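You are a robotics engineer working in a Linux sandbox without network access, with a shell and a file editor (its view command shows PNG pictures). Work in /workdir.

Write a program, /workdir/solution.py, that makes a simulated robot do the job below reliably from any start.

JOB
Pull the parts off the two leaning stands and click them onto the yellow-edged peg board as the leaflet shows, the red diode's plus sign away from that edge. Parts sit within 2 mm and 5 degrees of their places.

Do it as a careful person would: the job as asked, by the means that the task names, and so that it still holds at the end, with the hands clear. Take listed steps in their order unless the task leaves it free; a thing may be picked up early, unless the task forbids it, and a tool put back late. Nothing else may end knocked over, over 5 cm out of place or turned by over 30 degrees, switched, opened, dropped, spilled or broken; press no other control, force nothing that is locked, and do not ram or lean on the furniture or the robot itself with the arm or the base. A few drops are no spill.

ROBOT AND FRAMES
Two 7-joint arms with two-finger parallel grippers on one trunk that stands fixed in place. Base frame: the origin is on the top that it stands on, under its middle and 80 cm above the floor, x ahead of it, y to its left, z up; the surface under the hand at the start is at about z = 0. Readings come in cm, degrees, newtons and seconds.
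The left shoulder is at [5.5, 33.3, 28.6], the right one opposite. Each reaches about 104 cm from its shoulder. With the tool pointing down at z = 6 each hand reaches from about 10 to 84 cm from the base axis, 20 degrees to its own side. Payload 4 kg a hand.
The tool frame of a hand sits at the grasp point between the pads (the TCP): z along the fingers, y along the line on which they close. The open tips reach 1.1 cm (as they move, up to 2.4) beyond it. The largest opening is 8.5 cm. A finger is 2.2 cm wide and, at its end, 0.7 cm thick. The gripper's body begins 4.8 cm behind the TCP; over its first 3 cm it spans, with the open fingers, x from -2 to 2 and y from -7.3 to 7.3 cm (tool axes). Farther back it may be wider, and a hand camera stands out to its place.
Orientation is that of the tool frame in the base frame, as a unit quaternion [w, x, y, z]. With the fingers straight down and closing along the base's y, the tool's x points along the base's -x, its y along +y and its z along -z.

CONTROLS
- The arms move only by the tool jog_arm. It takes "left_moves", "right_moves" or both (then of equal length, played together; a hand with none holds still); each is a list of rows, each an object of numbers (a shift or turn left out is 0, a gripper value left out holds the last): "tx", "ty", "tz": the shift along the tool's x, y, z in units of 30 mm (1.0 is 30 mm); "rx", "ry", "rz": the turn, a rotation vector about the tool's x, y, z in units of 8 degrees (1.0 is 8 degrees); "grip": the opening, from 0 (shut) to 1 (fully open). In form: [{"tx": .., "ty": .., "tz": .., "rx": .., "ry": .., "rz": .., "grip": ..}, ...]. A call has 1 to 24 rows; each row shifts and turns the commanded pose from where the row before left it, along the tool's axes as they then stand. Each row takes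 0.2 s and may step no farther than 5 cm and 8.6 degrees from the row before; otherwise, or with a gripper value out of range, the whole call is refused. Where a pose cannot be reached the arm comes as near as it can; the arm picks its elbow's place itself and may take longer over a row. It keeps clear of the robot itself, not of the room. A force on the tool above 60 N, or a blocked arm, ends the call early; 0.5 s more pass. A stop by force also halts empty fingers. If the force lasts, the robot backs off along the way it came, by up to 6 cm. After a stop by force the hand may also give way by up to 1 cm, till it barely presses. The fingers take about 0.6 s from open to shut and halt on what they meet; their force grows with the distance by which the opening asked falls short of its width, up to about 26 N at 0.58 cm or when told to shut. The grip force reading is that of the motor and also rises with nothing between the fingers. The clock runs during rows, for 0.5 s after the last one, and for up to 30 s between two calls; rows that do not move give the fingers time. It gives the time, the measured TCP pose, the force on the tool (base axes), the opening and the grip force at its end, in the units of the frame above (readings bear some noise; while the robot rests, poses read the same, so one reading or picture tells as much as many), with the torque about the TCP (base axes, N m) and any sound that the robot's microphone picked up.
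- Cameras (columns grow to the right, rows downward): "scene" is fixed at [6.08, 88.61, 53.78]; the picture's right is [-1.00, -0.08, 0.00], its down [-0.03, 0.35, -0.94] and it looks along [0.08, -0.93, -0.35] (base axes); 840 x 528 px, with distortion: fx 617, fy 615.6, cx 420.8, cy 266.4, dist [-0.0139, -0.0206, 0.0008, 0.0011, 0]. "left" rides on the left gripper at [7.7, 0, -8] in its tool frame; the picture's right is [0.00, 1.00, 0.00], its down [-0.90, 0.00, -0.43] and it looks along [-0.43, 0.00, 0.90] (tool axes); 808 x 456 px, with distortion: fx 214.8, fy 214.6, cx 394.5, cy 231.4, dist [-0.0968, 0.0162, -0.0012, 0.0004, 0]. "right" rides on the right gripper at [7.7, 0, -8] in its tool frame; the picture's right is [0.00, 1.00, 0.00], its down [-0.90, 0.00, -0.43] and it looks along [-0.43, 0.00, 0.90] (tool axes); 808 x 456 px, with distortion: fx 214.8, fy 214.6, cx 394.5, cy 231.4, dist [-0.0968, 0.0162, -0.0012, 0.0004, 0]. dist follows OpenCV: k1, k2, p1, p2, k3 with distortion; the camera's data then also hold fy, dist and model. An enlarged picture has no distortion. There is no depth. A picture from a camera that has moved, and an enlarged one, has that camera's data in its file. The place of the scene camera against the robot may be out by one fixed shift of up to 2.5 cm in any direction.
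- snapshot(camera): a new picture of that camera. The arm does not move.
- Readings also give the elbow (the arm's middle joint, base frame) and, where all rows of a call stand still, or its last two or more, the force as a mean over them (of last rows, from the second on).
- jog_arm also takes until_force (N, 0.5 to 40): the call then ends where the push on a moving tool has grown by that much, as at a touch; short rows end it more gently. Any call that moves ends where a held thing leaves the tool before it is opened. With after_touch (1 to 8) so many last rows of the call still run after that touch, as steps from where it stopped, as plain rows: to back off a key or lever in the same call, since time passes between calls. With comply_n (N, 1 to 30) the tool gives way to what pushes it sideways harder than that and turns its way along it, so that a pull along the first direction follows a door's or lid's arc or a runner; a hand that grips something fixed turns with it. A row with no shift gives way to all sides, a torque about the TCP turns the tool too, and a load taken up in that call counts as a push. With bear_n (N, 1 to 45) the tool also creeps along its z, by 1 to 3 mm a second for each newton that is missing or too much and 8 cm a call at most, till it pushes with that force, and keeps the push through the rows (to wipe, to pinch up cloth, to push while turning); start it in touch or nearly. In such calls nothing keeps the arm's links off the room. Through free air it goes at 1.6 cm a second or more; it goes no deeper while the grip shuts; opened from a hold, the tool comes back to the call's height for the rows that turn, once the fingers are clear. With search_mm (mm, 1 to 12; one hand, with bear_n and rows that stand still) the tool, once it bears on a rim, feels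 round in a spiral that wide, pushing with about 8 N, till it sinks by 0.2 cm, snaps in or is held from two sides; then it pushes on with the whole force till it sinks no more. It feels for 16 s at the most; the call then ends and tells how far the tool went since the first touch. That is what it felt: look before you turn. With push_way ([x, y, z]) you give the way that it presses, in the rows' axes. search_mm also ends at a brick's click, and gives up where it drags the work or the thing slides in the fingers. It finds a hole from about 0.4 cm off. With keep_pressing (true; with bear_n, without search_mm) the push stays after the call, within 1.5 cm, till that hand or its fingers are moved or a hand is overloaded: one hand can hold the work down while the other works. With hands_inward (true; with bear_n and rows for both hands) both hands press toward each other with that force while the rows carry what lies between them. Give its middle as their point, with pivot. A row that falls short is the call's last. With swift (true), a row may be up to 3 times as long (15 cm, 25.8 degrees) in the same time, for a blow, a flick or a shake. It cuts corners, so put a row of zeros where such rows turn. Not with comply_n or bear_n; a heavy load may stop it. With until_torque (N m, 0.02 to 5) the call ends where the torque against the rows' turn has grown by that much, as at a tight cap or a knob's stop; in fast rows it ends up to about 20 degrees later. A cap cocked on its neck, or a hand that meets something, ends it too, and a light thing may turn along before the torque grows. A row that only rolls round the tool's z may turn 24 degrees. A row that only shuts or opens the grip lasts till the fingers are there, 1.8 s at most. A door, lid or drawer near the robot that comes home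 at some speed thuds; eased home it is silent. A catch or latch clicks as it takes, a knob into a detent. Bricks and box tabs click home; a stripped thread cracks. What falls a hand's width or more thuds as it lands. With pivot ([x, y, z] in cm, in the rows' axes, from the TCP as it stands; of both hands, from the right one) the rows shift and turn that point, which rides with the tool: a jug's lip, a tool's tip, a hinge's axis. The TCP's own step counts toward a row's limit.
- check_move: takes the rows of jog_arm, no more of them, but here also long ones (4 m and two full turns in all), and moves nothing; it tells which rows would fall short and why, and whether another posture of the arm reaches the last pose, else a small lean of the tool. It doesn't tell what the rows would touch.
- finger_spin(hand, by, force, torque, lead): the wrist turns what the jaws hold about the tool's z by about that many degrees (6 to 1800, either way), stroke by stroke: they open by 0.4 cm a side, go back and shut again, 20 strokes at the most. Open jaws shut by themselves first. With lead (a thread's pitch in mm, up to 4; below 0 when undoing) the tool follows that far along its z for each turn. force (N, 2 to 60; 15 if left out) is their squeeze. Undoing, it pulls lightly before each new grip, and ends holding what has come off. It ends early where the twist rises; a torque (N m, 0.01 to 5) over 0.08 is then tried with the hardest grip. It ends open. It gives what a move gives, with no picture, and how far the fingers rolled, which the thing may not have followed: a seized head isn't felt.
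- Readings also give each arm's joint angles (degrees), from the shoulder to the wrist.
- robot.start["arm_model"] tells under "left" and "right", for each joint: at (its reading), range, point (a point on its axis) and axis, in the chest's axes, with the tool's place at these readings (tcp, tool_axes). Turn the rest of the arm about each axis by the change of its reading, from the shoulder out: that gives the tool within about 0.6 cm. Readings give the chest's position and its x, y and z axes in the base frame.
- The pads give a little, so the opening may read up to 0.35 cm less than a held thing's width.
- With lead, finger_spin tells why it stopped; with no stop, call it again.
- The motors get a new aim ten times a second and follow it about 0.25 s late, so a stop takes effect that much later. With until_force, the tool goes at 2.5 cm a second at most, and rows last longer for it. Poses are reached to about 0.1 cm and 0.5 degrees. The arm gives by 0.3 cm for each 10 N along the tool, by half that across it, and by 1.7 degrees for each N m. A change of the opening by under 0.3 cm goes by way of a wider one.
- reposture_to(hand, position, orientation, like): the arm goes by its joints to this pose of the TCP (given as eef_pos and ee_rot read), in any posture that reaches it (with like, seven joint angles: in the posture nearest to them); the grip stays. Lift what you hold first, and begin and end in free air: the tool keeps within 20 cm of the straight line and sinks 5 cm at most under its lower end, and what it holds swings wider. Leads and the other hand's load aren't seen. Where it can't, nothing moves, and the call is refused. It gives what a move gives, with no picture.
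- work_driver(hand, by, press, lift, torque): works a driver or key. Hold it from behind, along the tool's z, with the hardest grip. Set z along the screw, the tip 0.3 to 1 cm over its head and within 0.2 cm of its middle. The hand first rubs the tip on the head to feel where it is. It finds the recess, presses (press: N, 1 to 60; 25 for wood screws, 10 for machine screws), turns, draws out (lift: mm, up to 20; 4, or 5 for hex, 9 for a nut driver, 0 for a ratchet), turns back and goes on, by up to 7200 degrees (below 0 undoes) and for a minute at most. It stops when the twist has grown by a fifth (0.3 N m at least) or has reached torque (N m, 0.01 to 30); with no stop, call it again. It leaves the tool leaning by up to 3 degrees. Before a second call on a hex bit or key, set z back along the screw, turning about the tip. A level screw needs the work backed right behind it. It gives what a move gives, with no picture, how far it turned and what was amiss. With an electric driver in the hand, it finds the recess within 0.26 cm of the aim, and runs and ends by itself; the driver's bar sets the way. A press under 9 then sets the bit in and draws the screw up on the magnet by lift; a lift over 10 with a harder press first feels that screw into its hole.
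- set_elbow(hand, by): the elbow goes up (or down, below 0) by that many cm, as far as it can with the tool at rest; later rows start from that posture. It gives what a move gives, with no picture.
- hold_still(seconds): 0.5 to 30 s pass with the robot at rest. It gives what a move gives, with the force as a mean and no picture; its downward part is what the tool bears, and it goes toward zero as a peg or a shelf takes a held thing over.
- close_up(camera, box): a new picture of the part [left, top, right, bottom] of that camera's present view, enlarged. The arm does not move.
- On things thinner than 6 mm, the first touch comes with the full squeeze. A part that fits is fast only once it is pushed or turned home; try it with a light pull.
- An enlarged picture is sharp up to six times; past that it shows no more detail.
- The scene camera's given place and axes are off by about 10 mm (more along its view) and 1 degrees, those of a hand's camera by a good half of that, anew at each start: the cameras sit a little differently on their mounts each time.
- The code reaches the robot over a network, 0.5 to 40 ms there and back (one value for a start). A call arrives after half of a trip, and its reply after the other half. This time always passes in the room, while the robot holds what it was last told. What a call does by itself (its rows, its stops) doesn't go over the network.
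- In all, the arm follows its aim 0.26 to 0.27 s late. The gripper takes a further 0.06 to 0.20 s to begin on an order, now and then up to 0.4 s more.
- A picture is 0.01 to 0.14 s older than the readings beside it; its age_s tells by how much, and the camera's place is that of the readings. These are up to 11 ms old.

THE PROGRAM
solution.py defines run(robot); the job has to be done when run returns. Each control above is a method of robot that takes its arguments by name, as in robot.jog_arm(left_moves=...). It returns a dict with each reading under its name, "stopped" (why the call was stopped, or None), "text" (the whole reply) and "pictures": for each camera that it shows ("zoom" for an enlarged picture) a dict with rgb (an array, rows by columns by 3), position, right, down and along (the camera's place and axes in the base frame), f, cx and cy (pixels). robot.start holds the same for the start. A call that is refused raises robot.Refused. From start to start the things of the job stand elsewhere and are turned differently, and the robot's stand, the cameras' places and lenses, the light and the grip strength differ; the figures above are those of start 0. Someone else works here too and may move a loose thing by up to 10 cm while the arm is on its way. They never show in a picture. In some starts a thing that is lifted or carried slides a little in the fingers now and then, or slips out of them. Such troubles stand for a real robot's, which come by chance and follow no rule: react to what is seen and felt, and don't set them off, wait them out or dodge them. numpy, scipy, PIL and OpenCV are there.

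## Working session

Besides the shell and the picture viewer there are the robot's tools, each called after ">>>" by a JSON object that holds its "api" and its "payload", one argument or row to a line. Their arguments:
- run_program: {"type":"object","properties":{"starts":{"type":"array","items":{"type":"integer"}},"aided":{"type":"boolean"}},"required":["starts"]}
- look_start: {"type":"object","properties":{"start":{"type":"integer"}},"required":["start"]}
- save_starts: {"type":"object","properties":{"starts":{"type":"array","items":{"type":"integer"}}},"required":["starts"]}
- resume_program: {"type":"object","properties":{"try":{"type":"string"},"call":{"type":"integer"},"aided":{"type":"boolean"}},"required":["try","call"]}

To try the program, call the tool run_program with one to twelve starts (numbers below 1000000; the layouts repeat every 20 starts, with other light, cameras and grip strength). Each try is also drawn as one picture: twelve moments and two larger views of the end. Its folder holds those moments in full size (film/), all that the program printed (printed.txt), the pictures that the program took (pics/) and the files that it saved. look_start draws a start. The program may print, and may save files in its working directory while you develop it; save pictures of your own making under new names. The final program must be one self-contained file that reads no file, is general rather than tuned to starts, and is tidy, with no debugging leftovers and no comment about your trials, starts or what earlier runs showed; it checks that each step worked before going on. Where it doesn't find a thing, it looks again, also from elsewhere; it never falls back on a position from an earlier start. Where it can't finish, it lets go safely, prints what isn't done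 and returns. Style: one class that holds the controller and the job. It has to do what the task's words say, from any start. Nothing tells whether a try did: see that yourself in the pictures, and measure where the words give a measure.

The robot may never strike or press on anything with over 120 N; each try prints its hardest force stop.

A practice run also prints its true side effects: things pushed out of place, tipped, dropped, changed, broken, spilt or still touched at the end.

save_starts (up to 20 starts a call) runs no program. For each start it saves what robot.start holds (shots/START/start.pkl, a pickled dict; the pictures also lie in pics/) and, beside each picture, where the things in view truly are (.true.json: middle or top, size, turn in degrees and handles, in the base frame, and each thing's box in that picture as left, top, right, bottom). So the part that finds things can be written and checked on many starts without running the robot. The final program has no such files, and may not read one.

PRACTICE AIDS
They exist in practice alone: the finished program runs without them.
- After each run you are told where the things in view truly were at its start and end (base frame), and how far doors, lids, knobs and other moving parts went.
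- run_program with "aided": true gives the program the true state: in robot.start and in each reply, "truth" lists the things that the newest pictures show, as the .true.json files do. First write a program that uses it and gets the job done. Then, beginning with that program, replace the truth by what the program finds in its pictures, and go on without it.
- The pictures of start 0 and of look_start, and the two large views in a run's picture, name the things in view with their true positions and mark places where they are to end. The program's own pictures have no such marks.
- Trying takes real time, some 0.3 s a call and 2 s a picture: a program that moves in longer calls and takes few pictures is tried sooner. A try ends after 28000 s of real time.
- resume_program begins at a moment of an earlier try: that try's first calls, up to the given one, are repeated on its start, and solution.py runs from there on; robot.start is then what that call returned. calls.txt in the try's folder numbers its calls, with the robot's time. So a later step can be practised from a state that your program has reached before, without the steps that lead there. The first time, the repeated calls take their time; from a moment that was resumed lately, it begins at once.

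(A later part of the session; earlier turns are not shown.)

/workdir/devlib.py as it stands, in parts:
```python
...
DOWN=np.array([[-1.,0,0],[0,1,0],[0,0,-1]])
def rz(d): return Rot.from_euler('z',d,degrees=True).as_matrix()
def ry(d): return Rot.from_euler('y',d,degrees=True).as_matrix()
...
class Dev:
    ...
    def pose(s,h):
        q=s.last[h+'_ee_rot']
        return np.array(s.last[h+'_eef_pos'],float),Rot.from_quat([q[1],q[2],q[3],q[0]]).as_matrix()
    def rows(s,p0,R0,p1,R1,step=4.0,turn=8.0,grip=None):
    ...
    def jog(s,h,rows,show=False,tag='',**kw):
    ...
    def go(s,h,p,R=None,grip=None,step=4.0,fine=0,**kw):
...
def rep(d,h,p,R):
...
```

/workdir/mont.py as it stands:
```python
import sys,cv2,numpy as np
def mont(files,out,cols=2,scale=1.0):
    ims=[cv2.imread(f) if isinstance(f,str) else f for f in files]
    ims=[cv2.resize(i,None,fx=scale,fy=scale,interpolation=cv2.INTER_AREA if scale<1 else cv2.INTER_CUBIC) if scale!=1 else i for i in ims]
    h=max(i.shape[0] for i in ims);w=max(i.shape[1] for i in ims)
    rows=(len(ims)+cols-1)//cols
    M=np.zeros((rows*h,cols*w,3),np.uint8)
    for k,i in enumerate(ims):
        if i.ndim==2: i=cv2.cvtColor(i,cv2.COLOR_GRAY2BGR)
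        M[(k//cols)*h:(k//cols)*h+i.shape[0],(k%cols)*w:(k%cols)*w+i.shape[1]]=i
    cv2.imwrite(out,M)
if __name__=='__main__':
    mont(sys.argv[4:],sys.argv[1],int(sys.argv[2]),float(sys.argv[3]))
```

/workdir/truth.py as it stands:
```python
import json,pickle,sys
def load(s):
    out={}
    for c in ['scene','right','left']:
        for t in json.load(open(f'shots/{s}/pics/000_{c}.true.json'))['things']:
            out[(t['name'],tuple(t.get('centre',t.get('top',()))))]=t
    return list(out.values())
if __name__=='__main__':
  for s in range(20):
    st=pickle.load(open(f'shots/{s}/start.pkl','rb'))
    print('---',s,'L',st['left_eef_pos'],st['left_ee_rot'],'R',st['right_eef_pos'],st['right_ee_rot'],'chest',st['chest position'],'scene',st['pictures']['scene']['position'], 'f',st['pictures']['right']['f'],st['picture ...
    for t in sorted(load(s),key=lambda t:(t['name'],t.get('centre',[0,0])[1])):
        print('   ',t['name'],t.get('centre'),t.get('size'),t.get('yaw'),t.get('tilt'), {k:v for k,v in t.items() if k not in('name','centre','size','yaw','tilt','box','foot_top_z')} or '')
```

View /workdir/v/a.png

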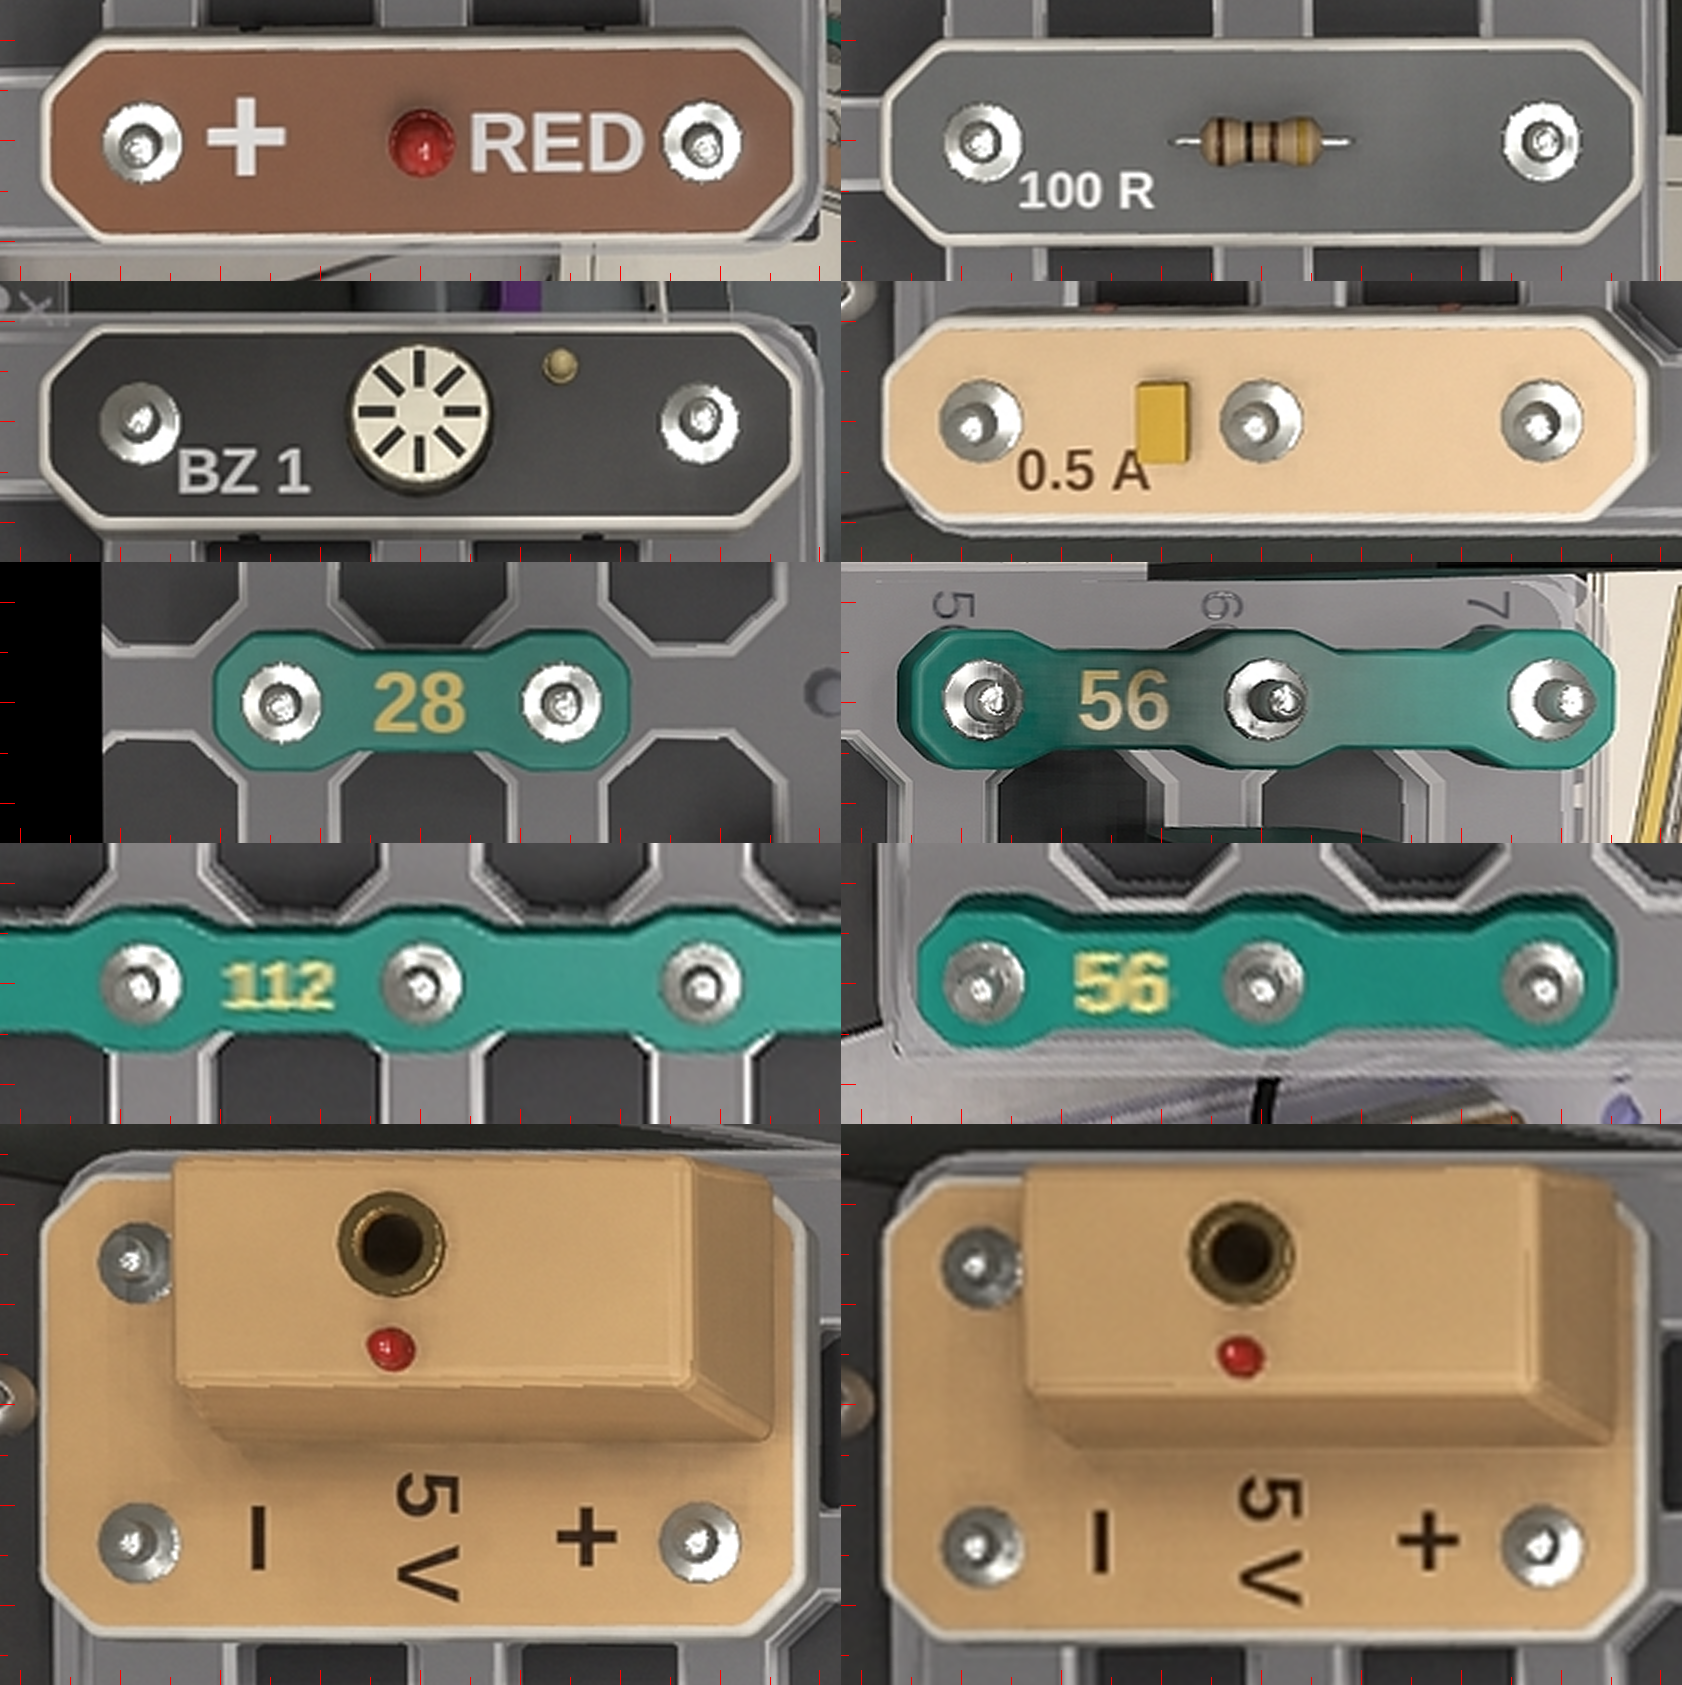

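```bash
cd /workdir; cat devlib.py > solution.py; cat >> solution.py <<'E'
def run(robot):
    d=Dev(robot)
    h='right'
    def err():
        p,R=d.pose(h);p0,R0=d.cmd[h]
        return '%5.2f %5.2f %5.2f %4.1f|'%(*(p-p0),np.degrees(Rot.from_matrix(R0.T@R).magnitude()))
    def mv(p,R,step=4):
        d.jog(h,d.rows(*d.cmd[h],np.array(p,float),R,step=step))
    def watch(n=7):
        s=err()
        for k in range(n):
            d.jog(h,[{}]);s+=err()
        print(s)
    d.go('left',[25,58,38],DOWN)
    for p,R in (([36,8,8],DOWN),([32,12,7],rz(-90)@DOWN),([40,5,7],rz(-90)@ry(24)@DOWN),([30,10,7],ry(24)@DOWN)):
        p=np.array(p,float)
        mv(p+[0,0,10],R);mv(p,R);watch()
        mv(p+[.15,-.1,-1],R,.5);watch()
        mv(p+[.15,-.1,-1.6],R,.1);watch(3)
        mv(p+[0,0,10],R)
    mv([30,5,32],DOWN)
    rep(d,h,[32,0,32],rz(170)@DOWN);watch()
    mv([34,8,8],rz(180)@DOWN);watch()
    d.jog(h,[{'tz':.1}]*20,until_force=5);print([l for l in d.last['text'].split('\n') if 'stop' in l]);watch(3)
    p,R=d.cmd[h];mv(p+[0,0,5],R);watch()
E
```

```text
(no output)
```

>>> {"api": "run_program", "payload": {
  "starts": [12]
}}

```text
start 12: the program ran to its end; ended at 122 s after 119 calls; force stops 0; side effects: none; picture: runs/018_start12/film.png
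truly, at the start (base frame, cm): yellow-edged peg board middle [35.8, 9.4, 0.8], turned -92.0 degrees; supply block middle [16.3, 33.3, 5.4], turned -89.0 degrees; fuse card middle [16.9, 23.5, 4.8], turned 1.0 degrees; sounder card middle [27.7, 34.9, 13.5], turned 1.0 degrees; resistor card middle [27.8, 29.3, 13.5], turned 1.0 degrees; long link middle [23.5, -10.4, 6.5], turned 8.0 degrees; medium link middle [32.3, -9.1, 13.4], turned 8.0 degrees; diode card middle [27.9, 23.7, 13.5], turned 1.0 degrees; long link middle [24.3, -15.9, 6.5], turned 8.0 degrees; medium link middle [33.1, -14.7, 13.4], turned 8.0 degrees; medium link middle [22.9, -21.8, 4.8], turned 8.0 degrees; medium link middle [33.8, -20.2, 13.4], turned 8.0 degrees; short link middle [22.4, 26.4, 9.1], turned 1.0 degrees; short link middle [28.4, -21.0, 9.1], turned 8.0 degrees; leaflet middle [61.1, 5.3, 13.3], turned -83.0 degrees; link stand middle [28.0, -15.4, 7.8], turned -82.0 degrees
truly, at the end (base frame, cm): yellow-edged peg board middle [35.8, 9.4, 0.8], turned -92.0 degrees; supply block middle [16.3, 33.3, 5.4], turned -89.0 degrees; fuse card middle [16.9, 23.5, 4.8], turned 1.0 degrees; sounder card middle [27.7, 34.9, 13.5], turned 1.0 degrees; resistor card middle [27.8, 29.3, 13.5], turned 1.0 degrees; long link middle [23.5, -10.4, 6.5], turned 8.0 degrees; medium link middle [32.3, -9.1, 13.4], turned 8.0 degrees; diode card middle [27.9, 23.7, 13.5], turned 1.0 degrees; long link middle [24.3, -15.9, 6.5], turned 8.0 degrees; medium link middle [33.1, -14.7, 13.4], turned 8.0 degrees; medium link middle [22.9, -21.8, 4.8], turned 8.0 degrees; medium link middle [33.8, -20.2, 13.4], turned 8.0 degrees; short link middle [22.4, 26.4, 9.1], turned 1.0 degrees; short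 link middle [28.4, -21.0, 9.1], turned 8.0 degrees; link stand middle [28.0, -15.4, 7.8], turned -82.0 degrees; module stand middle [22.7, 29.2, 7.8], turned -89.0 degrees
truly, parts that move: fan switch slides from 0 (shut) to 6 (open) mm: 0 at the start, 0 to 0 on the way, 0 at the end
0.10  0.0|-0.14  0.08 -0.10  0.0|-0.14  0.08 -0.10  0.0|-0.14  0.08 -0.10  0.0|-0.14  0.08 -0.10  0.0|
-0.08  0.01 -0.10  0.0|-0.08  0.01 -0.10  0.0|-0.07  0.01 -0.09  0.0|-0.08  0.01 -0.10  0.0|
-0.06 -0.03  0.15  0.0|-0.04 -0.01  0.20  0.1|-0.04 -0.01  0.20  0.1|-0.04 -0.02  0.19  0.2|-0.04 -0.01  0.20  0.2|-0.04 -0.02  0.20  0.1|-0.04 -0.01  0.20  0.2|-0.04 -0.01  0.20  0.2|
-0.01 -0.05  0.12  0.2|-0.02 -0.06  0.13  0.1|-0.02 -0.05  0.14  0.1|-0.02 -0.05  0.14  0.1|-0.02 -0.05  0.14  0.1|-0.02 -0.05  0.14  0.1|-0.02 -0.05  0.14  0.1|-0.02 -0.05  0.14  0.1|
-0.04  0.06 -0.04  0.1|-0.04  0.05 -0.03  0.1|-0.04  0.05 -0.03  0.1|-0.04  0.05 -0.03  0.1|
 0.06  0.30 -0.41  0.2| 0.08  0.29 -0.37  0.1| 0.08  0.29 -0.37  0.1| 0.08  0.29 -0.38  0.2| 0.08  0.29 -0.37  0.1| 0.08  0.29 -0.37  0.1| 0.08  0.29 -0.37  0.1| 0.08  0.29 -0.37  0.2|
-0.09  0.15 -0.12  0.2|-0.09  0.17 -0.11  0.2|-0.08  0.17 -0.10  0.1|-0.08  0.17 -0.11  0.1|-0.08  0.17 -0.11  0.1|-0.08  0.17 -0.11  0.1|-0.08  0.17 -0.11  0.1|-0.08  0.17 -0.11  0.1|
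-0.07  0.11  0.01  0.1|-0.08  0.11  0.02  0.2|-0.07  0.11  0.02  0.1|-0.07  0.11  0.02  0.1|
-0.19 -0.02 -0.07  0.2|-0.18 -0.03 -0.02  0.1|-0.18 -0.05 -0.00  0.1|-0.18 -0.05 -0.01  0.2|-0.18 -0.05 -0.01  0.1|-0.18 -0.05 -0.01  0.2|-0.18 -0.05 -0.01  0.1|-0.18 -0.05 -0.01  0.1|
-0.06  0.07 -0.02  0.2|-0.07  0.06 -0.01  0.2|-0.07  0.06 -0.01  0.1|-0.07  0.06 -0.01  0.2|-0.07  0.06 -0.01  0.2|-0.07  0.06 -0.01  0.2|-0.07  0.06 -0.01  0.2|-0.07  0.06 -0.01  0.2|
 0.04  0.06 -0.07  0.2| 0.04  0.07 -0.06  0.2| 0.04  0.07 -0.05  0.1| 0.04  0.07 -0.06  0.2|
right [46.5, 15.7, -6.8, 85.8, 1.8, 78.7, -63.5] [ 46.37  15.73  -7.    85.71   1.94  78.68 -63.48]
-0.04  0.00 -0.02  0.1|-0.04  0.00 -0.03  0.1|-0.04  0.00 -0.02  0.1|-0.04  0.00 -0.02  0.1|-0.04  0.00 -0.02  0.1|-0.04  0.00 -0.02  0.1|-0.04  0.00 -0.02  0.1|-0.04  0.00 -0.02  0.1|
 0.18 -0.07  0.06  0.3| 0.17 -0.09  0.04  0.3| 0.17 -0.08  0.05  0.3| 0.17 -0.08  0.05  0.3| 0.17 -0.08  0.05  0.3| 0.17 -0.09  0.04  0.3| 0.17 -0.09  0.04  0.3| 0.17 -0.09  0.05  0.3|
["stopped in row 20 (right hand): the force on the tool changed by as much as was asked; the commanded pose now lies on the row's line, as far along as the tool got"]
 0.00  0.00  0.00  0.0| 0.00  0.00  0.01  0.2| 0.00  0.00  0.01  0.2| 0.00  0.00  0.01  0.2|
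 0.16 -0.22 -0.00  0.3| 0.15 -0.23 -0.06  0.2| 0.15 -0.23 -0.06  0.2| 0.15 -0.23 -0.05  0.2| 0.15 -0.23 -0.06  0.2| 0.15 -0.23 -0.05  0.2| 0.15 -0.23 -0.06  0.2| 0.15 -0.23 -0.06  0.2|
```

```bash
mkdir -p /workdir/src; cd /workdir; df -h . | tail -1; cat > src/a_geo.py <<'E'
"""Builds the leaflet's press-stud circuit on the yellow-edged peg board.

Lengths are in cm and poses are 4 x 4 matrices.  A peg plate (the board or a
stand) has its origin amid its pegs, level with the rims of its octagonal holes;
x counts the columns and y the rows.  The board's yellow edge runs before row 0.
A part has its origin amid its underside and x along its length.
"""
from itertools import product
from types import SimpleNamespace as Record

import cv2
import numpy as np
from scipy.ndimage import gaussian_filter1d
from scipy.optimize import least_squares, linear_sum_assignment
from scipy.spatial.transform import Rotation

PITCH = 2.8  # from peg to peg
THICK = 0.65  # a part's body, and so one level of the circuit
SEAT = 0.11  # a plate's top, over the rims of its holes
BOARD_HEIGHT, BOARD_HOLES = 1.08, (6, 6)
STAND_HEIGHT, STAND_HOLES, STAND_TILT = 8.6, (4, 7), 38
LEAFLET_TILT = 62

# The leaflet's steps: kind, column, row, level, heading.  The diode's plus sign is at its -x end.
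CIRCUIT = [
    ("supply", 0.5, 1, 0, 90), ("fuse", 4, 0, 0, 0), ("sounder", 4, 3, 0, 90),
    ("resistor", 6, 1, 0, 90), ("long link", 3, 6, 0, 0), ("medium link", 6, 5, 0, 90),
    ("medium link", 2, 0, 1, 0), ("long link", 1, 4, 1, 90), ("diode", 6, 3, 1, -90),
    ("medium link", 4, 5, 1, 90), ("medium link", 4, 1, 1, 90),
    ("short link", 5.5, 6, 1, 0), ("short link", 5.5, 0, 1, 0),
]

HANDS = ("left", "right")
UP = np.array([0.0, 0.0, 1.0])
DOWN = np.diag([-1.0, 1.0, -1.0, 1.0])  # the fingers straight down, the camera on the -x side
FULL_OPENING = 8.5
UPPER_ARM, FOREARM, WRIST_TO_TCP = 42.1, 31.4, 31.0
SWIVELS = np.radians([0, -20, 20, -40, 40])  # of the elbow, from its highest place


# ---------------------------------------------------------------- poses

def unit(v):
    return v / (np.linalg.norm(v, axis=-1, keepdims=True) + 1e-12)


def nudge(v):
    """Poses from shifts and rotation vectors, six numbers each."""
    v = np.array(v, float)
    pose = np.tile(np.eye(4), v.shape[:-1] + (1, 1))
    pose[..., :3, :3] = Rotation.from_rotvec(v[..., 3:]).as_matrix()
    pose[..., :3, 3] = v[..., :3]
    return pose


def shift(x, y, z):
    return nudge([x, y, z, 0, 0, 0])


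def turn(axis, degrees):
    return nudge(np.eye(6)[3 + "xyz".index(axis)] * np.radians(degrees))


def offset(a, b):
    """The shift and rotation vector from pose a to pose b, in a's axes."""
    step = np.linalg.inv(a) @ b
    return np.concatenate([step[..., :3, 3], Rotation.from_matrix(step[..., :3, :3]).as_rotvec()], -1)


def transform(pose, points):
    return np.asarray(points, float) @ np.swapaxes(pose[..., :3, :3], -1, -2) + pose[..., None, :3, 3]


def line(a, b, step, spin=0):
    """Poses from just after a up to b, at most a step or 8 degrees apart; spin adds full turns."""
    move = offset(a, b)
    total = np.linalg.norm(a[:3, :3] @ move[3:] + 2 * np.pi * spin * UP) + 0.5 * abs(spin)
    count = int(max(np.linalg.norm(move[:3]) / step, total / np.radians(7.5))) + 1
    share = np.arange(1, count + 1)[:, None] / count
    poses = a @ nudge(share * move)
    poses[:, :3, :3] = Rotation.from_rotvec(share * 2 * np.pi * spin * UP).as_matrix() @ poses[:, :3, :3]
    return poses


def rows_through(start, poses):
    """The rows of jog_arm that lead from a pose through the given ones."""
    steps = offset(np.concatenate([[start], poses[:-1]]), poses) / np.repeat([3, np.radians(8)], 3)
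    return [dict(zip(("tx", "ty", "tz", "rx", "ry", "rz"), step)) for step in steps.tolist()]


def grid(xs, ys, z=0.0):
    x, y = np.meshgrid(xs, ys)
    return np.stack([x, y, np.full(x.shape, z)], -1)


def lattice(columns, rows):
    """A centred lattice of the pegs' pitch."""
    return grid(np.arange(columns) - (columns - 1) / 2, np.arange(rows) - (rows - 1) / 2) * PITCH


# ---------------------------------------------------------------- the parts

def contour(corners, height, foot):
    """Points along a polygon: x, y, z, the normal that leaves the part's face, and the z of the
    edge that shows when this normal points at the camera (nan if then it is hidden)."""
    corners, points = np.array(corners, float), []
    for a, b in zip(corners, np.roll(corners, -1, 0)):
        count = max(1, round(np.linalg.norm(b - a) / 0.25))
        x, y = unit(b - a)
        points += [[*(a + (b - a) * (i + 0.5) / count), height, y, -x, foot] for i in range(count)]
    return np.array(points)


def disc(x, y, radius=0.41, height=THICK + 0.02):
    angles = np.arange(12) * -np.pi / 6
    return contour(np.c_[x + radius * np.cos(angles), y + radius * np.sin(angles)], height, np.nan)


def make_link(count):
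    studs = lattice(count, 1)[0, :, 0]
    end = studs[-1] + 0.68
    side = [(x + dx, y) for x in studs for dx, y in ((-0.8, -0.49), (-0.33, -0.69), (0.33, -0.69), (0.8, -0.49))]
    side = np.array([(-end, -0.3)] + side[1:-1] + [(end, -0.3)])
    edges = [contour(np.r_[side, -side], THICK - 0.04, 0.08)] + [disc(x, 0) for x in studs]
    return Record(half=np.array([end, 0.69]), tone="green", edges=np.concatenate(edges), label=None,
                  bump=([-end + 0.4, -0.25, 0], [end - 0.4, 0.25, 1.0]), holds=[PITCH] * (count > 2))


def make_card(tone, label, width=1.03, studs=((-PITCH, 0), (PITCH, 0)), marks=(),
              bump=([-0.7, -0.7, 0], [0.7, 0.7, 1.3])):
    inner = width - 0.11
    side = np.array([(-3.7, 0.53 - inner), (-3.16, -inner), (3.16, -inner), (3.7, 0.53 - inner)])
    face = contour(np.r_[side, -side], THICK, THICK)
    face = face[~np.all((face[:, :2] > bump[0][:2]) & (face[:, :2] < np.add(bump[1][:2], 0.3)), axis=1)]
    edges = np.concatenate([face] + [disc(*stud) for stud in studs] + list(marks))
    return Record(half=np.array([3.8, width]), tone=tone, edges=edges, label=label, bump=bump, holds=[2.0])


# half: half length and width; tone: what sets the face off in a picture; label: the middle and
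# half size of a printed patch whose like at the other end is blank; bump: what stands up from the
# face; holds: places to grip besides the middle.  Each is looked for before those it might pass for.
KINDS = {
    "supply": make_card("warm", (-2.8, -1.4, 0.5, 0.5), 2.37, [(-2.8, -1.4), (2.8, -1.4), (-2.8, 1.4)],
                        bump=([-2.2, -0.35, 0], [3.5, 2.3, 2.8])),
    "fuse": make_card("warm", (-1.5, -0.3, 0.8, 0.4), marks=[disc(0, 0)]),
    "diode": make_card("warm", (0.85, 0, 0.3, 0.3)),
    "sounder": make_card("dark", (-2.05, -0.55, 0.35, 0.2), marks=[disc(0, 0, 0.68, THICK + 0.35)]),
    "resistor": make_card("dark", (-1.75, -0.52, 0.6, 0.18)),
    "long link": make_link(5),
    "medium link": make_link(3),
    "short link": make_link(2),
}


def seats(step):
    """The poses on the board that fulfil a step of the circuit."""
    kind, column, row, level, heading = step
    pose = shift((column - 3) * PITCH, (row - 3) * PITCH, SEAT + level * THICK) @ turn("z", heading)
    return [pose] if KINDS[kind].label else [pose, pose @ turn("z", 180)]


# ---------------------------------------------------------------- pictures
# A view holds a picture (rgb), its lens (f, centre, dist) and the camera's pose.

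def project(view, points):
    local = (points - view.pose[:3, 3]) @ view.pose[:3, :3]
    flat = np.clip(local[..., :2] / np.maximum(local[..., 2:], 1e-3), -50, 50)
    r2 = (flat ** 2).sum(-1, keepdims=True)
    return view.f * flat * (1 + view.dist[0] * r2 + view.dist[1] * r2 ** 2) + view.centre


def sample(view, image, points):
    """The image's values where the view shows a two-dimensional array of points; nan outside."""
    pixels = project(view, points).astype(np.float32)
    return cv2.remap(image, pixels[..., 0], pixels[..., 1], cv2.INTER_LINEAR, borderValue=(np.nan,) * 3)


def rectify(view, image, plane, half, scale):
    """The image as it would look from straight over a plane, at scale pixels to the cm."""
    xs, ys = (np.arange(-round(h * scale), round(h * scale) + 1) / scale for h in half)
    return sample(view, image, transform(plane, grid(xs, ys)))


def toned(view, tone):
    """A channel in which the named colour is high."""
    red, green, blue = cv2.split(view.rgb.astype(np.float32))
    total = red + green + blue + 15
    if tone == "dark":
        return -0.25 * np.log(total)
    return {"green": green - red, "warm": red - blue, "yellow": np.minimum(red, green) - blue}[tone] / total


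def misfit(pose, marks):
    """How far the rays to marks pass from their points on a body at a pose in the camera's axes."""
    local = np.linalg.inv(pose)
    eye, rays = local[:3, 3], marks[:, 5:] @ local[:3, :3].T
    hits = eye + rays * ((marks[:, 2] - eye[2]) / rays[:, 2])[:, None]
    return ((hits - marks[:, :3])[:, :2] * marks[:, 3:5]).sum(1)


def sightings(view, pose, points, normals, seen):
    """Marks for misfit: points of a body, the directions that count, and the rays to where they showed."""
    return np.c_[points, normals, transform(np.linalg.inv(view.pose) @ pose, seen)]


def adjust(view, expected, pose, marks, noise, leeway):
    """The pose that best explains the marks, held to the expected one by a leeway in cm and degrees."""
    base = np.linalg.inv(view.pose) @ expected
    leeway = np.r_[leeway[:3], np.radians(leeway[3:])]
    fit = least_squares(lambda v: np.r_[misfit(base @ nudge(v), marks) / noise, v / leeway],
                        offset(expected, pose), loss="cauchy", x_scale=np.repeat([1, 0.1], 3), max_nfev=25)
    return expected @ nudge(fit.x), np.abs(fit.fun[:-6]) * noise


def find_holes(view, pose, holes, radius):
    """Which of the holes of a plate show within a radius of their places, and where in its plane."""
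    scale, size, half = 20, 26, np.abs(holes).max(0)[:2].round() + 4
    x, y, _ = np.abs(np.moveaxis(grid(*[np.arange(-size, size + 1) / scale] * 2), -1, 0))
    rim = np.exp(-((np.maximum(np.maximum(x, y), (x + y) / 2 ** 0.5) - 0.97) / 0.07) ** 2)
    top = np.nan_to_num(rectify(view, view.grey, pose, half, scale))
    lines = np.minimum(cv2.morphologyEx(top, cv2.MORPH_TOPHAT, np.ones((5, 5))), 60)
    match = cv2.matchTemplate(lines, rim.astype(np.float32), cv2.TM_CCOEFF_NORMED)
    reach, found, seen = round(radius * scale), [], []
    for index, hole in enumerate(holes):
        left, upper = np.round((hole[:2] + half) * scale).astype(int) - size - reach
        window = match[upper:upper + 2 * reach + 1, left:left + 2 * reach + 1]
        _, score, _, (u, v) = cv2.minMaxLoc(window)
        if score > 0.38 and 0 < min(u, v) and max(u, v) < 2 * reach:
            fine = [summit(*window[v, u - 1:u + 2]), summit(*window[v - 1:v + 2, u])]
            found.append(index)
            seen.append([*((np.array([left + u, upper + v]) + size + fine) / scale - half), 0])
    return found, np.array(seen)


def summit(before, middle, after):
    """The place of a parabola's top, from three samples a unit apart."""
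    return np.clip((after - before) / (2 * (2 * middle - before - after) + 1e-9), -0.5, 0.5)


def fit_plate(view, expected, shape, radius, leeway):
    """A plate's pose from its holes and the marks that agree with it, or None."""
    pose, holes = expected, lattice(*shape).reshape(-1, 3)
    for reach in (radius, max(0.3, radius / 2), 0.2):
        found, seen = find_holes(view, pose, holes, reach)
        if len(found) < 4:
            return None
        marks = np.concatenate([sightings(view, pose, holes[found], [axis] * len(found), seen) for axis in np.eye(2)])
        pose, misses = adjust(view, expected, pose, marks, reach / 10, leeway)
    good = misses.reshape(2, -1).max(0) < 0.06
    return Record(pose=pose, count=good.sum(), marks=marks[np.tile(good, 2)]) if good.sum() >= 4 else None


def recentre(view, pose, shape):
    """A plate's pose moved by whole pegs, if that takes in clearly more of the holes in view."""
    wide = lattice(shape[0] + 6, shape[1] + 6)
    present = np.zeros(wide.shape[:2])
    present.flat[find_holes(view, pose, wide.reshape(-1, 3), 0.2)[0]] = 1
    counts = np.lib.stride_tricks.sliding_window_view(present, shape[::-1]).sum((2, 3))
    counts[3, 3] += 1.5
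    row, column = np.unravel_index(counts.argmax(), counts.shape)
    return pose @ shift((column - 3) * PITCH, (row - 3) * PITCH, 0)


def find_plate(view, guess, shape):
    """A plate's fit from a rough guess, if most of it shows."""
    loose = (2, 2, 2, 3, 3, 10)
    fit = fit_plate(view, guess, shape, 1.3, loose)
    fit = fit and fit_plate(view, recentre(view, fit.pose, shape), shape, 0.4, loose)
    return fit if fit and fit.count >= 0.33 * np.prod(shape) else None


def find_board(view):
    """The fit of the plate that lies beside a long yellow strip, or None."""
    scale, half = 5, np.array([50, 60])
    plane = shift(*view.pose[:2, 3], BOARD_HEIGHT)
    yellow = np.nan_to_num(rectify(view, toned(view, "yellow"), plane, half, scale)) > 0.16
    fits = []
    for outline in cv2.findContours(yellow.astype(np.uint8), cv2.RETR_EXTERNAL, cv2.CHAIN_APPROX_NONE)[0]:
        middle, size, angle = cv2.minAreaRect(outline)
        if 13 < max(size) / scale < 24 and min(size) / scale < 3:
            strip = plane @ shift(*(np.array(middle) / scale - half), 0) @ turn("z", angle + 90 * (size[1] > size[0]))
            for side in (0, 180):
                fit = find_plate(view, strip @ turn("z", side) @ shift(0, 10.55, 0), BOARD_HOLES)
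                if fit and abs(offset(fit.pose, strip)[1] + 10.55) < 1:
                    fits.append(fit)
    return max(fits, key=lambda fit: fit.count, default=None)


def stand_guesses(view, board):
    """Poses around the board at which dark holes and light bars alternate as on a stand, likeliest first."""
    scale, half, border = 3, 36, 12
    shade = cv2.GaussianBlur(toned(view, "dark"), (0, 0), 0.8)
    points = grid(lattice(4, 1)[0, :, 0], lattice(1, 15)[:, 0, 1] / 2)
    slope = shift(0, 0, STAND_HEIGHT) @ turn("x", STAND_TILT)
    layers = [rectify(view, shade, shift(*board[:2, 3], z), [half + border] * 2, scale)
              for z in transform(slope, points[:, 0])[:, 2]]
    headings, side, scores = np.arange(-120, -59, 3), 2 * half * scale + 1, []
    for heading in headings:
        places = np.round((transform(turn("z", heading) @ slope, points)[..., :2] + border) * scale).astype(int)
        dark = np.array([[layer[v:v + side, u:u + side] for u, v in row] for layer, row in zip(layers, places)])
        contrast = dark[1::2] - np.maximum(dark[:-1:2], dark[2::2])
        scores.append(np.nan_to_num(np.clip(contrast, -0.03, 0.08)).mean((0, 1)))
    best, guesses = np.max(scores, 0), []
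    for _ in range(5):
        u, v = cv2.minMaxLoc(best)[3]
        heading = headings[np.argmax([score[v, u] for score in scores])]
        guesses.append(shift(*(board[:2, 3] + np.array([u, v]) / scale - half), 0) @ turn("z", heading) @ slope)
        cv2.circle(best, (u, v), 12 * scale, -1, -1)
    return guesses


def find_leaflet(views, board):
    """The leaning plane behind the board on which two views agree best."""
    images = [cv2.GaussianBlur(view.grey, (0, 0), 1) - cv2.GaussianBlur(view.grey, (0, 0), 4) for view in views]
    sheet = grid(np.arange(-22, 22, 0.4), np.arange(0, 22, 0.4))

    def agreement(plane):
        a, b = (np.nan_to_num(np.tanh(sample(view, image, transform(plane, sheet)) / 15))
                for view, image in zip(views, images))
        return (a * b).sum()

    return max((shift(board[0, 3] + distance, board[1, 3], 0) @ turn("z", heading) @ turn("x", LEAFLET_TILT)
                for distance in np.arange(11, 36, 0.5) for heading in np.arange(-104, -75, 2)), key=agreement)


def visible_edges(view, kind, pose):
    """The points and normals of a part's edges as they show from the camera."""
    edges = kind.edges.copy()
    eye = (np.linalg.inv(pose) @ view.pose)[:3, 3]
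    facing = (unit(eye - edges[:, :3])[:, :2] * edges[:, 3:5]).sum(1)
    edges[:, 2] = np.where(facing > 0.3 * np.isnan(edges[:, 5]), edges[:, 5], edges[:, 2])
    edges = edges[~np.isnan(edges[:, 2])]
    return edges[:, :3], np.c_[edges[:, 3:5], np.zeros(len(edges))]


def likeness(view, kind, poses, reach):
    """For each of many poses, the share of a part's edges at which its colour ends within reach."""
    image, (points, normals) = toned(view, kind.tone), visible_edges(view, kind, poses[len(poses) // 2])
    inner, *outer = (sample(view, image, transform(poses, points + normals * depth))
                     for depth in (-reach, *np.arange(0.05 - reach, reach + 0.06, 0.08)[1:]))
    return np.nan_to_num(np.clip((inner - np.min(outer, 0)) / 0.08, 0, 1)).mean(1)


def fit_part(view, kind, expected, leeway, guess=None):
    """A part's pose from its edges, and the share of those in view that agree with it."""
    image, pose = toned(view, kind.tone), expected if guess is None else guess
    for reach in (0.3, 0.15, 0.1):
        points, normals = visible_edges(view, kind, pose)
        depths = np.arange(-reach - 0.06, reach + 0.061, 0.015)
        profiles = sample(view, image, transform(pose, points[:, None] + normals[:, None] * depths[:, None]))
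        shown = ~np.isnan(profiles).any(1)
        drops = -gaussian_filter1d(np.nan_to_num(profiles), 1.5, order=1, mode="nearest")
        at = (drops * np.exp(-0.7 * (depths / reach) ** 2))[:, 1:-1].argmax(1) + 1
        around = [drops[np.arange(len(at)), at + i] for i in (-1, 0, 1)]
        strong = shown & (around[1] > 0.005)
        if strong.sum() < 15:
            return expected, 0.0
        seen = points + normals * (depths[at] + 0.015 * summit(*around))[:, None]
        marks = sightings(view, pose, points, normals[:, :2], seen)[strong]
        pose, misses = adjust(view, expected, pose, marks, max(0.04, reach / 4), leeway)
    return pose, (misses < 0.05).sum() / max(shown.sum(), 0.6 * len(shown))


def read_heading(view, kind, pose):
    """The pose, or the same turned end for end, as the part's printed label tells."""
    if not kind.label:
        return pose
    x, y, length, width = kind.label
    patch = grid(x + np.linspace(-length, length, 25), y + np.linspace(-width, width, 15), THICK)
    image = toned(view, kind.tone)
    return max((pose, pose @ turn("z", 180)), key=lambda p: np.nanstd(sample(view, image, transform(p, patch))))


E
cat > dev.py <<'E'
import pickle,glob,json,sys,os,time
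src=''.join(open(f).read() for f in sorted(glob.glob('/workdir/src/[a-w]_*.py')))
exec(compile(src,'core','exec'))
from mont import mont
np.set_printoptions(precision=2,suppress=True,linewidth=200)
def mkview(pic,mount=np.eye(4)):
    T=np.eye(4);T[:3,:3]=Rotation.from_matrix(np.c_[pic['right'],pic['down'],pic['along']]).as_matrix();T[:3,3]=pic['position']
    return Record(rgb=pic['rgb'],grey=pic['rgb'].mean(2,dtype=np.float32),f=np.array([pic['f'],pic.get('fy',pic['f'])]),centre=np.array([pic['cx'],pic['cy']])-.5,dist=pic.get('dist',(0,0)),given=T,pose=T@mount)
def draw(view,items,zoom=1,crop=None):
    im=cv2.resize(view.rgb[...,::-1],None,fx=zoom,fy=zoom,interpolation=cv2.INTER_CUBIC)
    allp=[]
    for it in items:
        if it[0] in KINDS: P=transform(it[1],visible_edges(view,KINDS[it[0]],it[1])[0])
        else: P=transform(it[1],lattice(*it[0]).reshape(-1,3))
        px=(project(view,P)+.5)*zoom-.5;allp.append(px)
        for p in px:
            if abs(p).max()<1e4: cv2.circle(im,tuple(np.round(p*8).astype(int)),10 if it[0] in KINDS else 20,it[2] if len(it)>2 else (0,0,255),-1,cv2.LINE_AA,3)
    if crop:
        p=np.concatenate(allp);a=np.maximum(p.min(0)-crop,0).astype(int);b=(p.max(0)+crop).astype(int);im=im[a[1]:b[1],a[0]:b[0]]
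    return im
def six(T): 
    return np.r_[T[:3,3],Rotation.from_matrix(T[:3,:3]).as_euler('ZYX',degrees=True)]
def dv(a,b):
    v=offset(a,b);return np.r_[v[:3],np.degrees(v[3:])]
E
cat > t1.py <<'E'
from dev import *
import truth
for s in range(20):
    st=pickle.load(open(f'shots/{s}/start.pkl','rb'));b=[t for t in truth.load(s) if 'yellow' in t['name']][0]
    out=[]
    for h in('left','right'):
        v=mkview(st['pictures'][h]);t=time.time();f=find_board(v)
        out.append((h,f and (f.count,six(f.pose)),round(time.time()-t,1)))
    print(s,b['centre'],b['yaw'],out)
E
python t1.py
```

```text
/dev/vda        252G  1.7G   80G   3% /
0 [33.6, 6.7, 0.8] -91.0 [('left', (np.int64(30), array([ 33.79,   6.35,   0.82, -90.89,   0.74,   0.01])), 0.9), ('right', None, 0.3)]
1 [36.3, 36.5, 0.8] -89.0 [('left', None, 0.7), ('right', None, 0.3)]
2 [29.2, 6.5, 0.8] -90.0 [('left', None, 0.1), ('right', (np.int64(33), array([ 29.52,   5.96,   1.36, -90.26,  -0.52,  -0.83])), 0.8)]
3 [31.1, 32.3, 0.8] -96.0 [('left', None, 0.4), ('right', None, 0.3)]
4 [23.2, 25.6, 0.8] 95.0 [('left', None, 0.3), ('right', None, 0.3)]
5 [36.7, 6.2, 0.8] -84.0 [('left', None, 0.3), ('right', None, 0.3)]
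6 [30.4, 5.9, 0.8] -87.0 [('left', None, 0.4), ('right', None, 0.4)]
7 [27.8, 6.7, 0.8] -8.0 [('left', None, 0.3), ('right', None, 0.8)]
8 [39.3, 6.2, 0.8] 92.0 [('left', None, 0.4), ('right', None, 0.3)]
9 [32.7, 6.0, 0.8] -87.0 [('left', None, 0.3), ('right', None, 0.3)]
10 [30.2, 6.8, 0.8] -91.0 [('left', (np.int64(31), array([ 30.48,   7.01,   1.54, -91.43,   0.89,  -0.48])), 0.8), ('right', (np.int64(36), array([ 30.42,   6.82,   1.19, -90.72,  -0.55,  -0.03])), 0.8)]
11 [29.0, 29.1, 0.8] -91.0 [('left', None, 0.3), ('right', (np.int64(32), array([ 29.48,  29.54,   1.78, -90.35,   0.4 ,  -0.71])), 0.8)]
12 [35.8, 9.4, 0.8] -92.0 [('left', (np.int64(36), array([ 36.69,   9.36,   0.78, -91.7 ,   0.23,   0.17])), 0.8), ('right', None, 0.3)]
13 [31.2, 8.0, 0.8] -84.0 [('left', None, 0.1), ('right', None, 0.3)]
14 [30.9, 30.8, 0.8] -90.0 [('left', None, 0.3), ('right', None, 0.3)]
15 [22.5, 31.3, 0.8] -90.0 [('left', None, 0.1), ('right', None, 0.1)]
16 [34.7, 7.4, 0.8] -92.0 [('left', None, 0.3), ('right', None, 0.3)]
17 [30.5, 5.0, 0.8] -92.0 [('left', None, 0.3), ('right', None, 0.7)]
18 [32.1, 5.4, 0.8] -93.0 [('left', None, 0.3), ('right', None, 0.3)]
19 [32.5, 6.3, 0.8] -90.0 [('left', (np.int64(30), array([ 32.36,   6.16,   1.45, -90.59,   0.86,  -0.9 ])), 0.7), ('right', None, 0.3)]
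```

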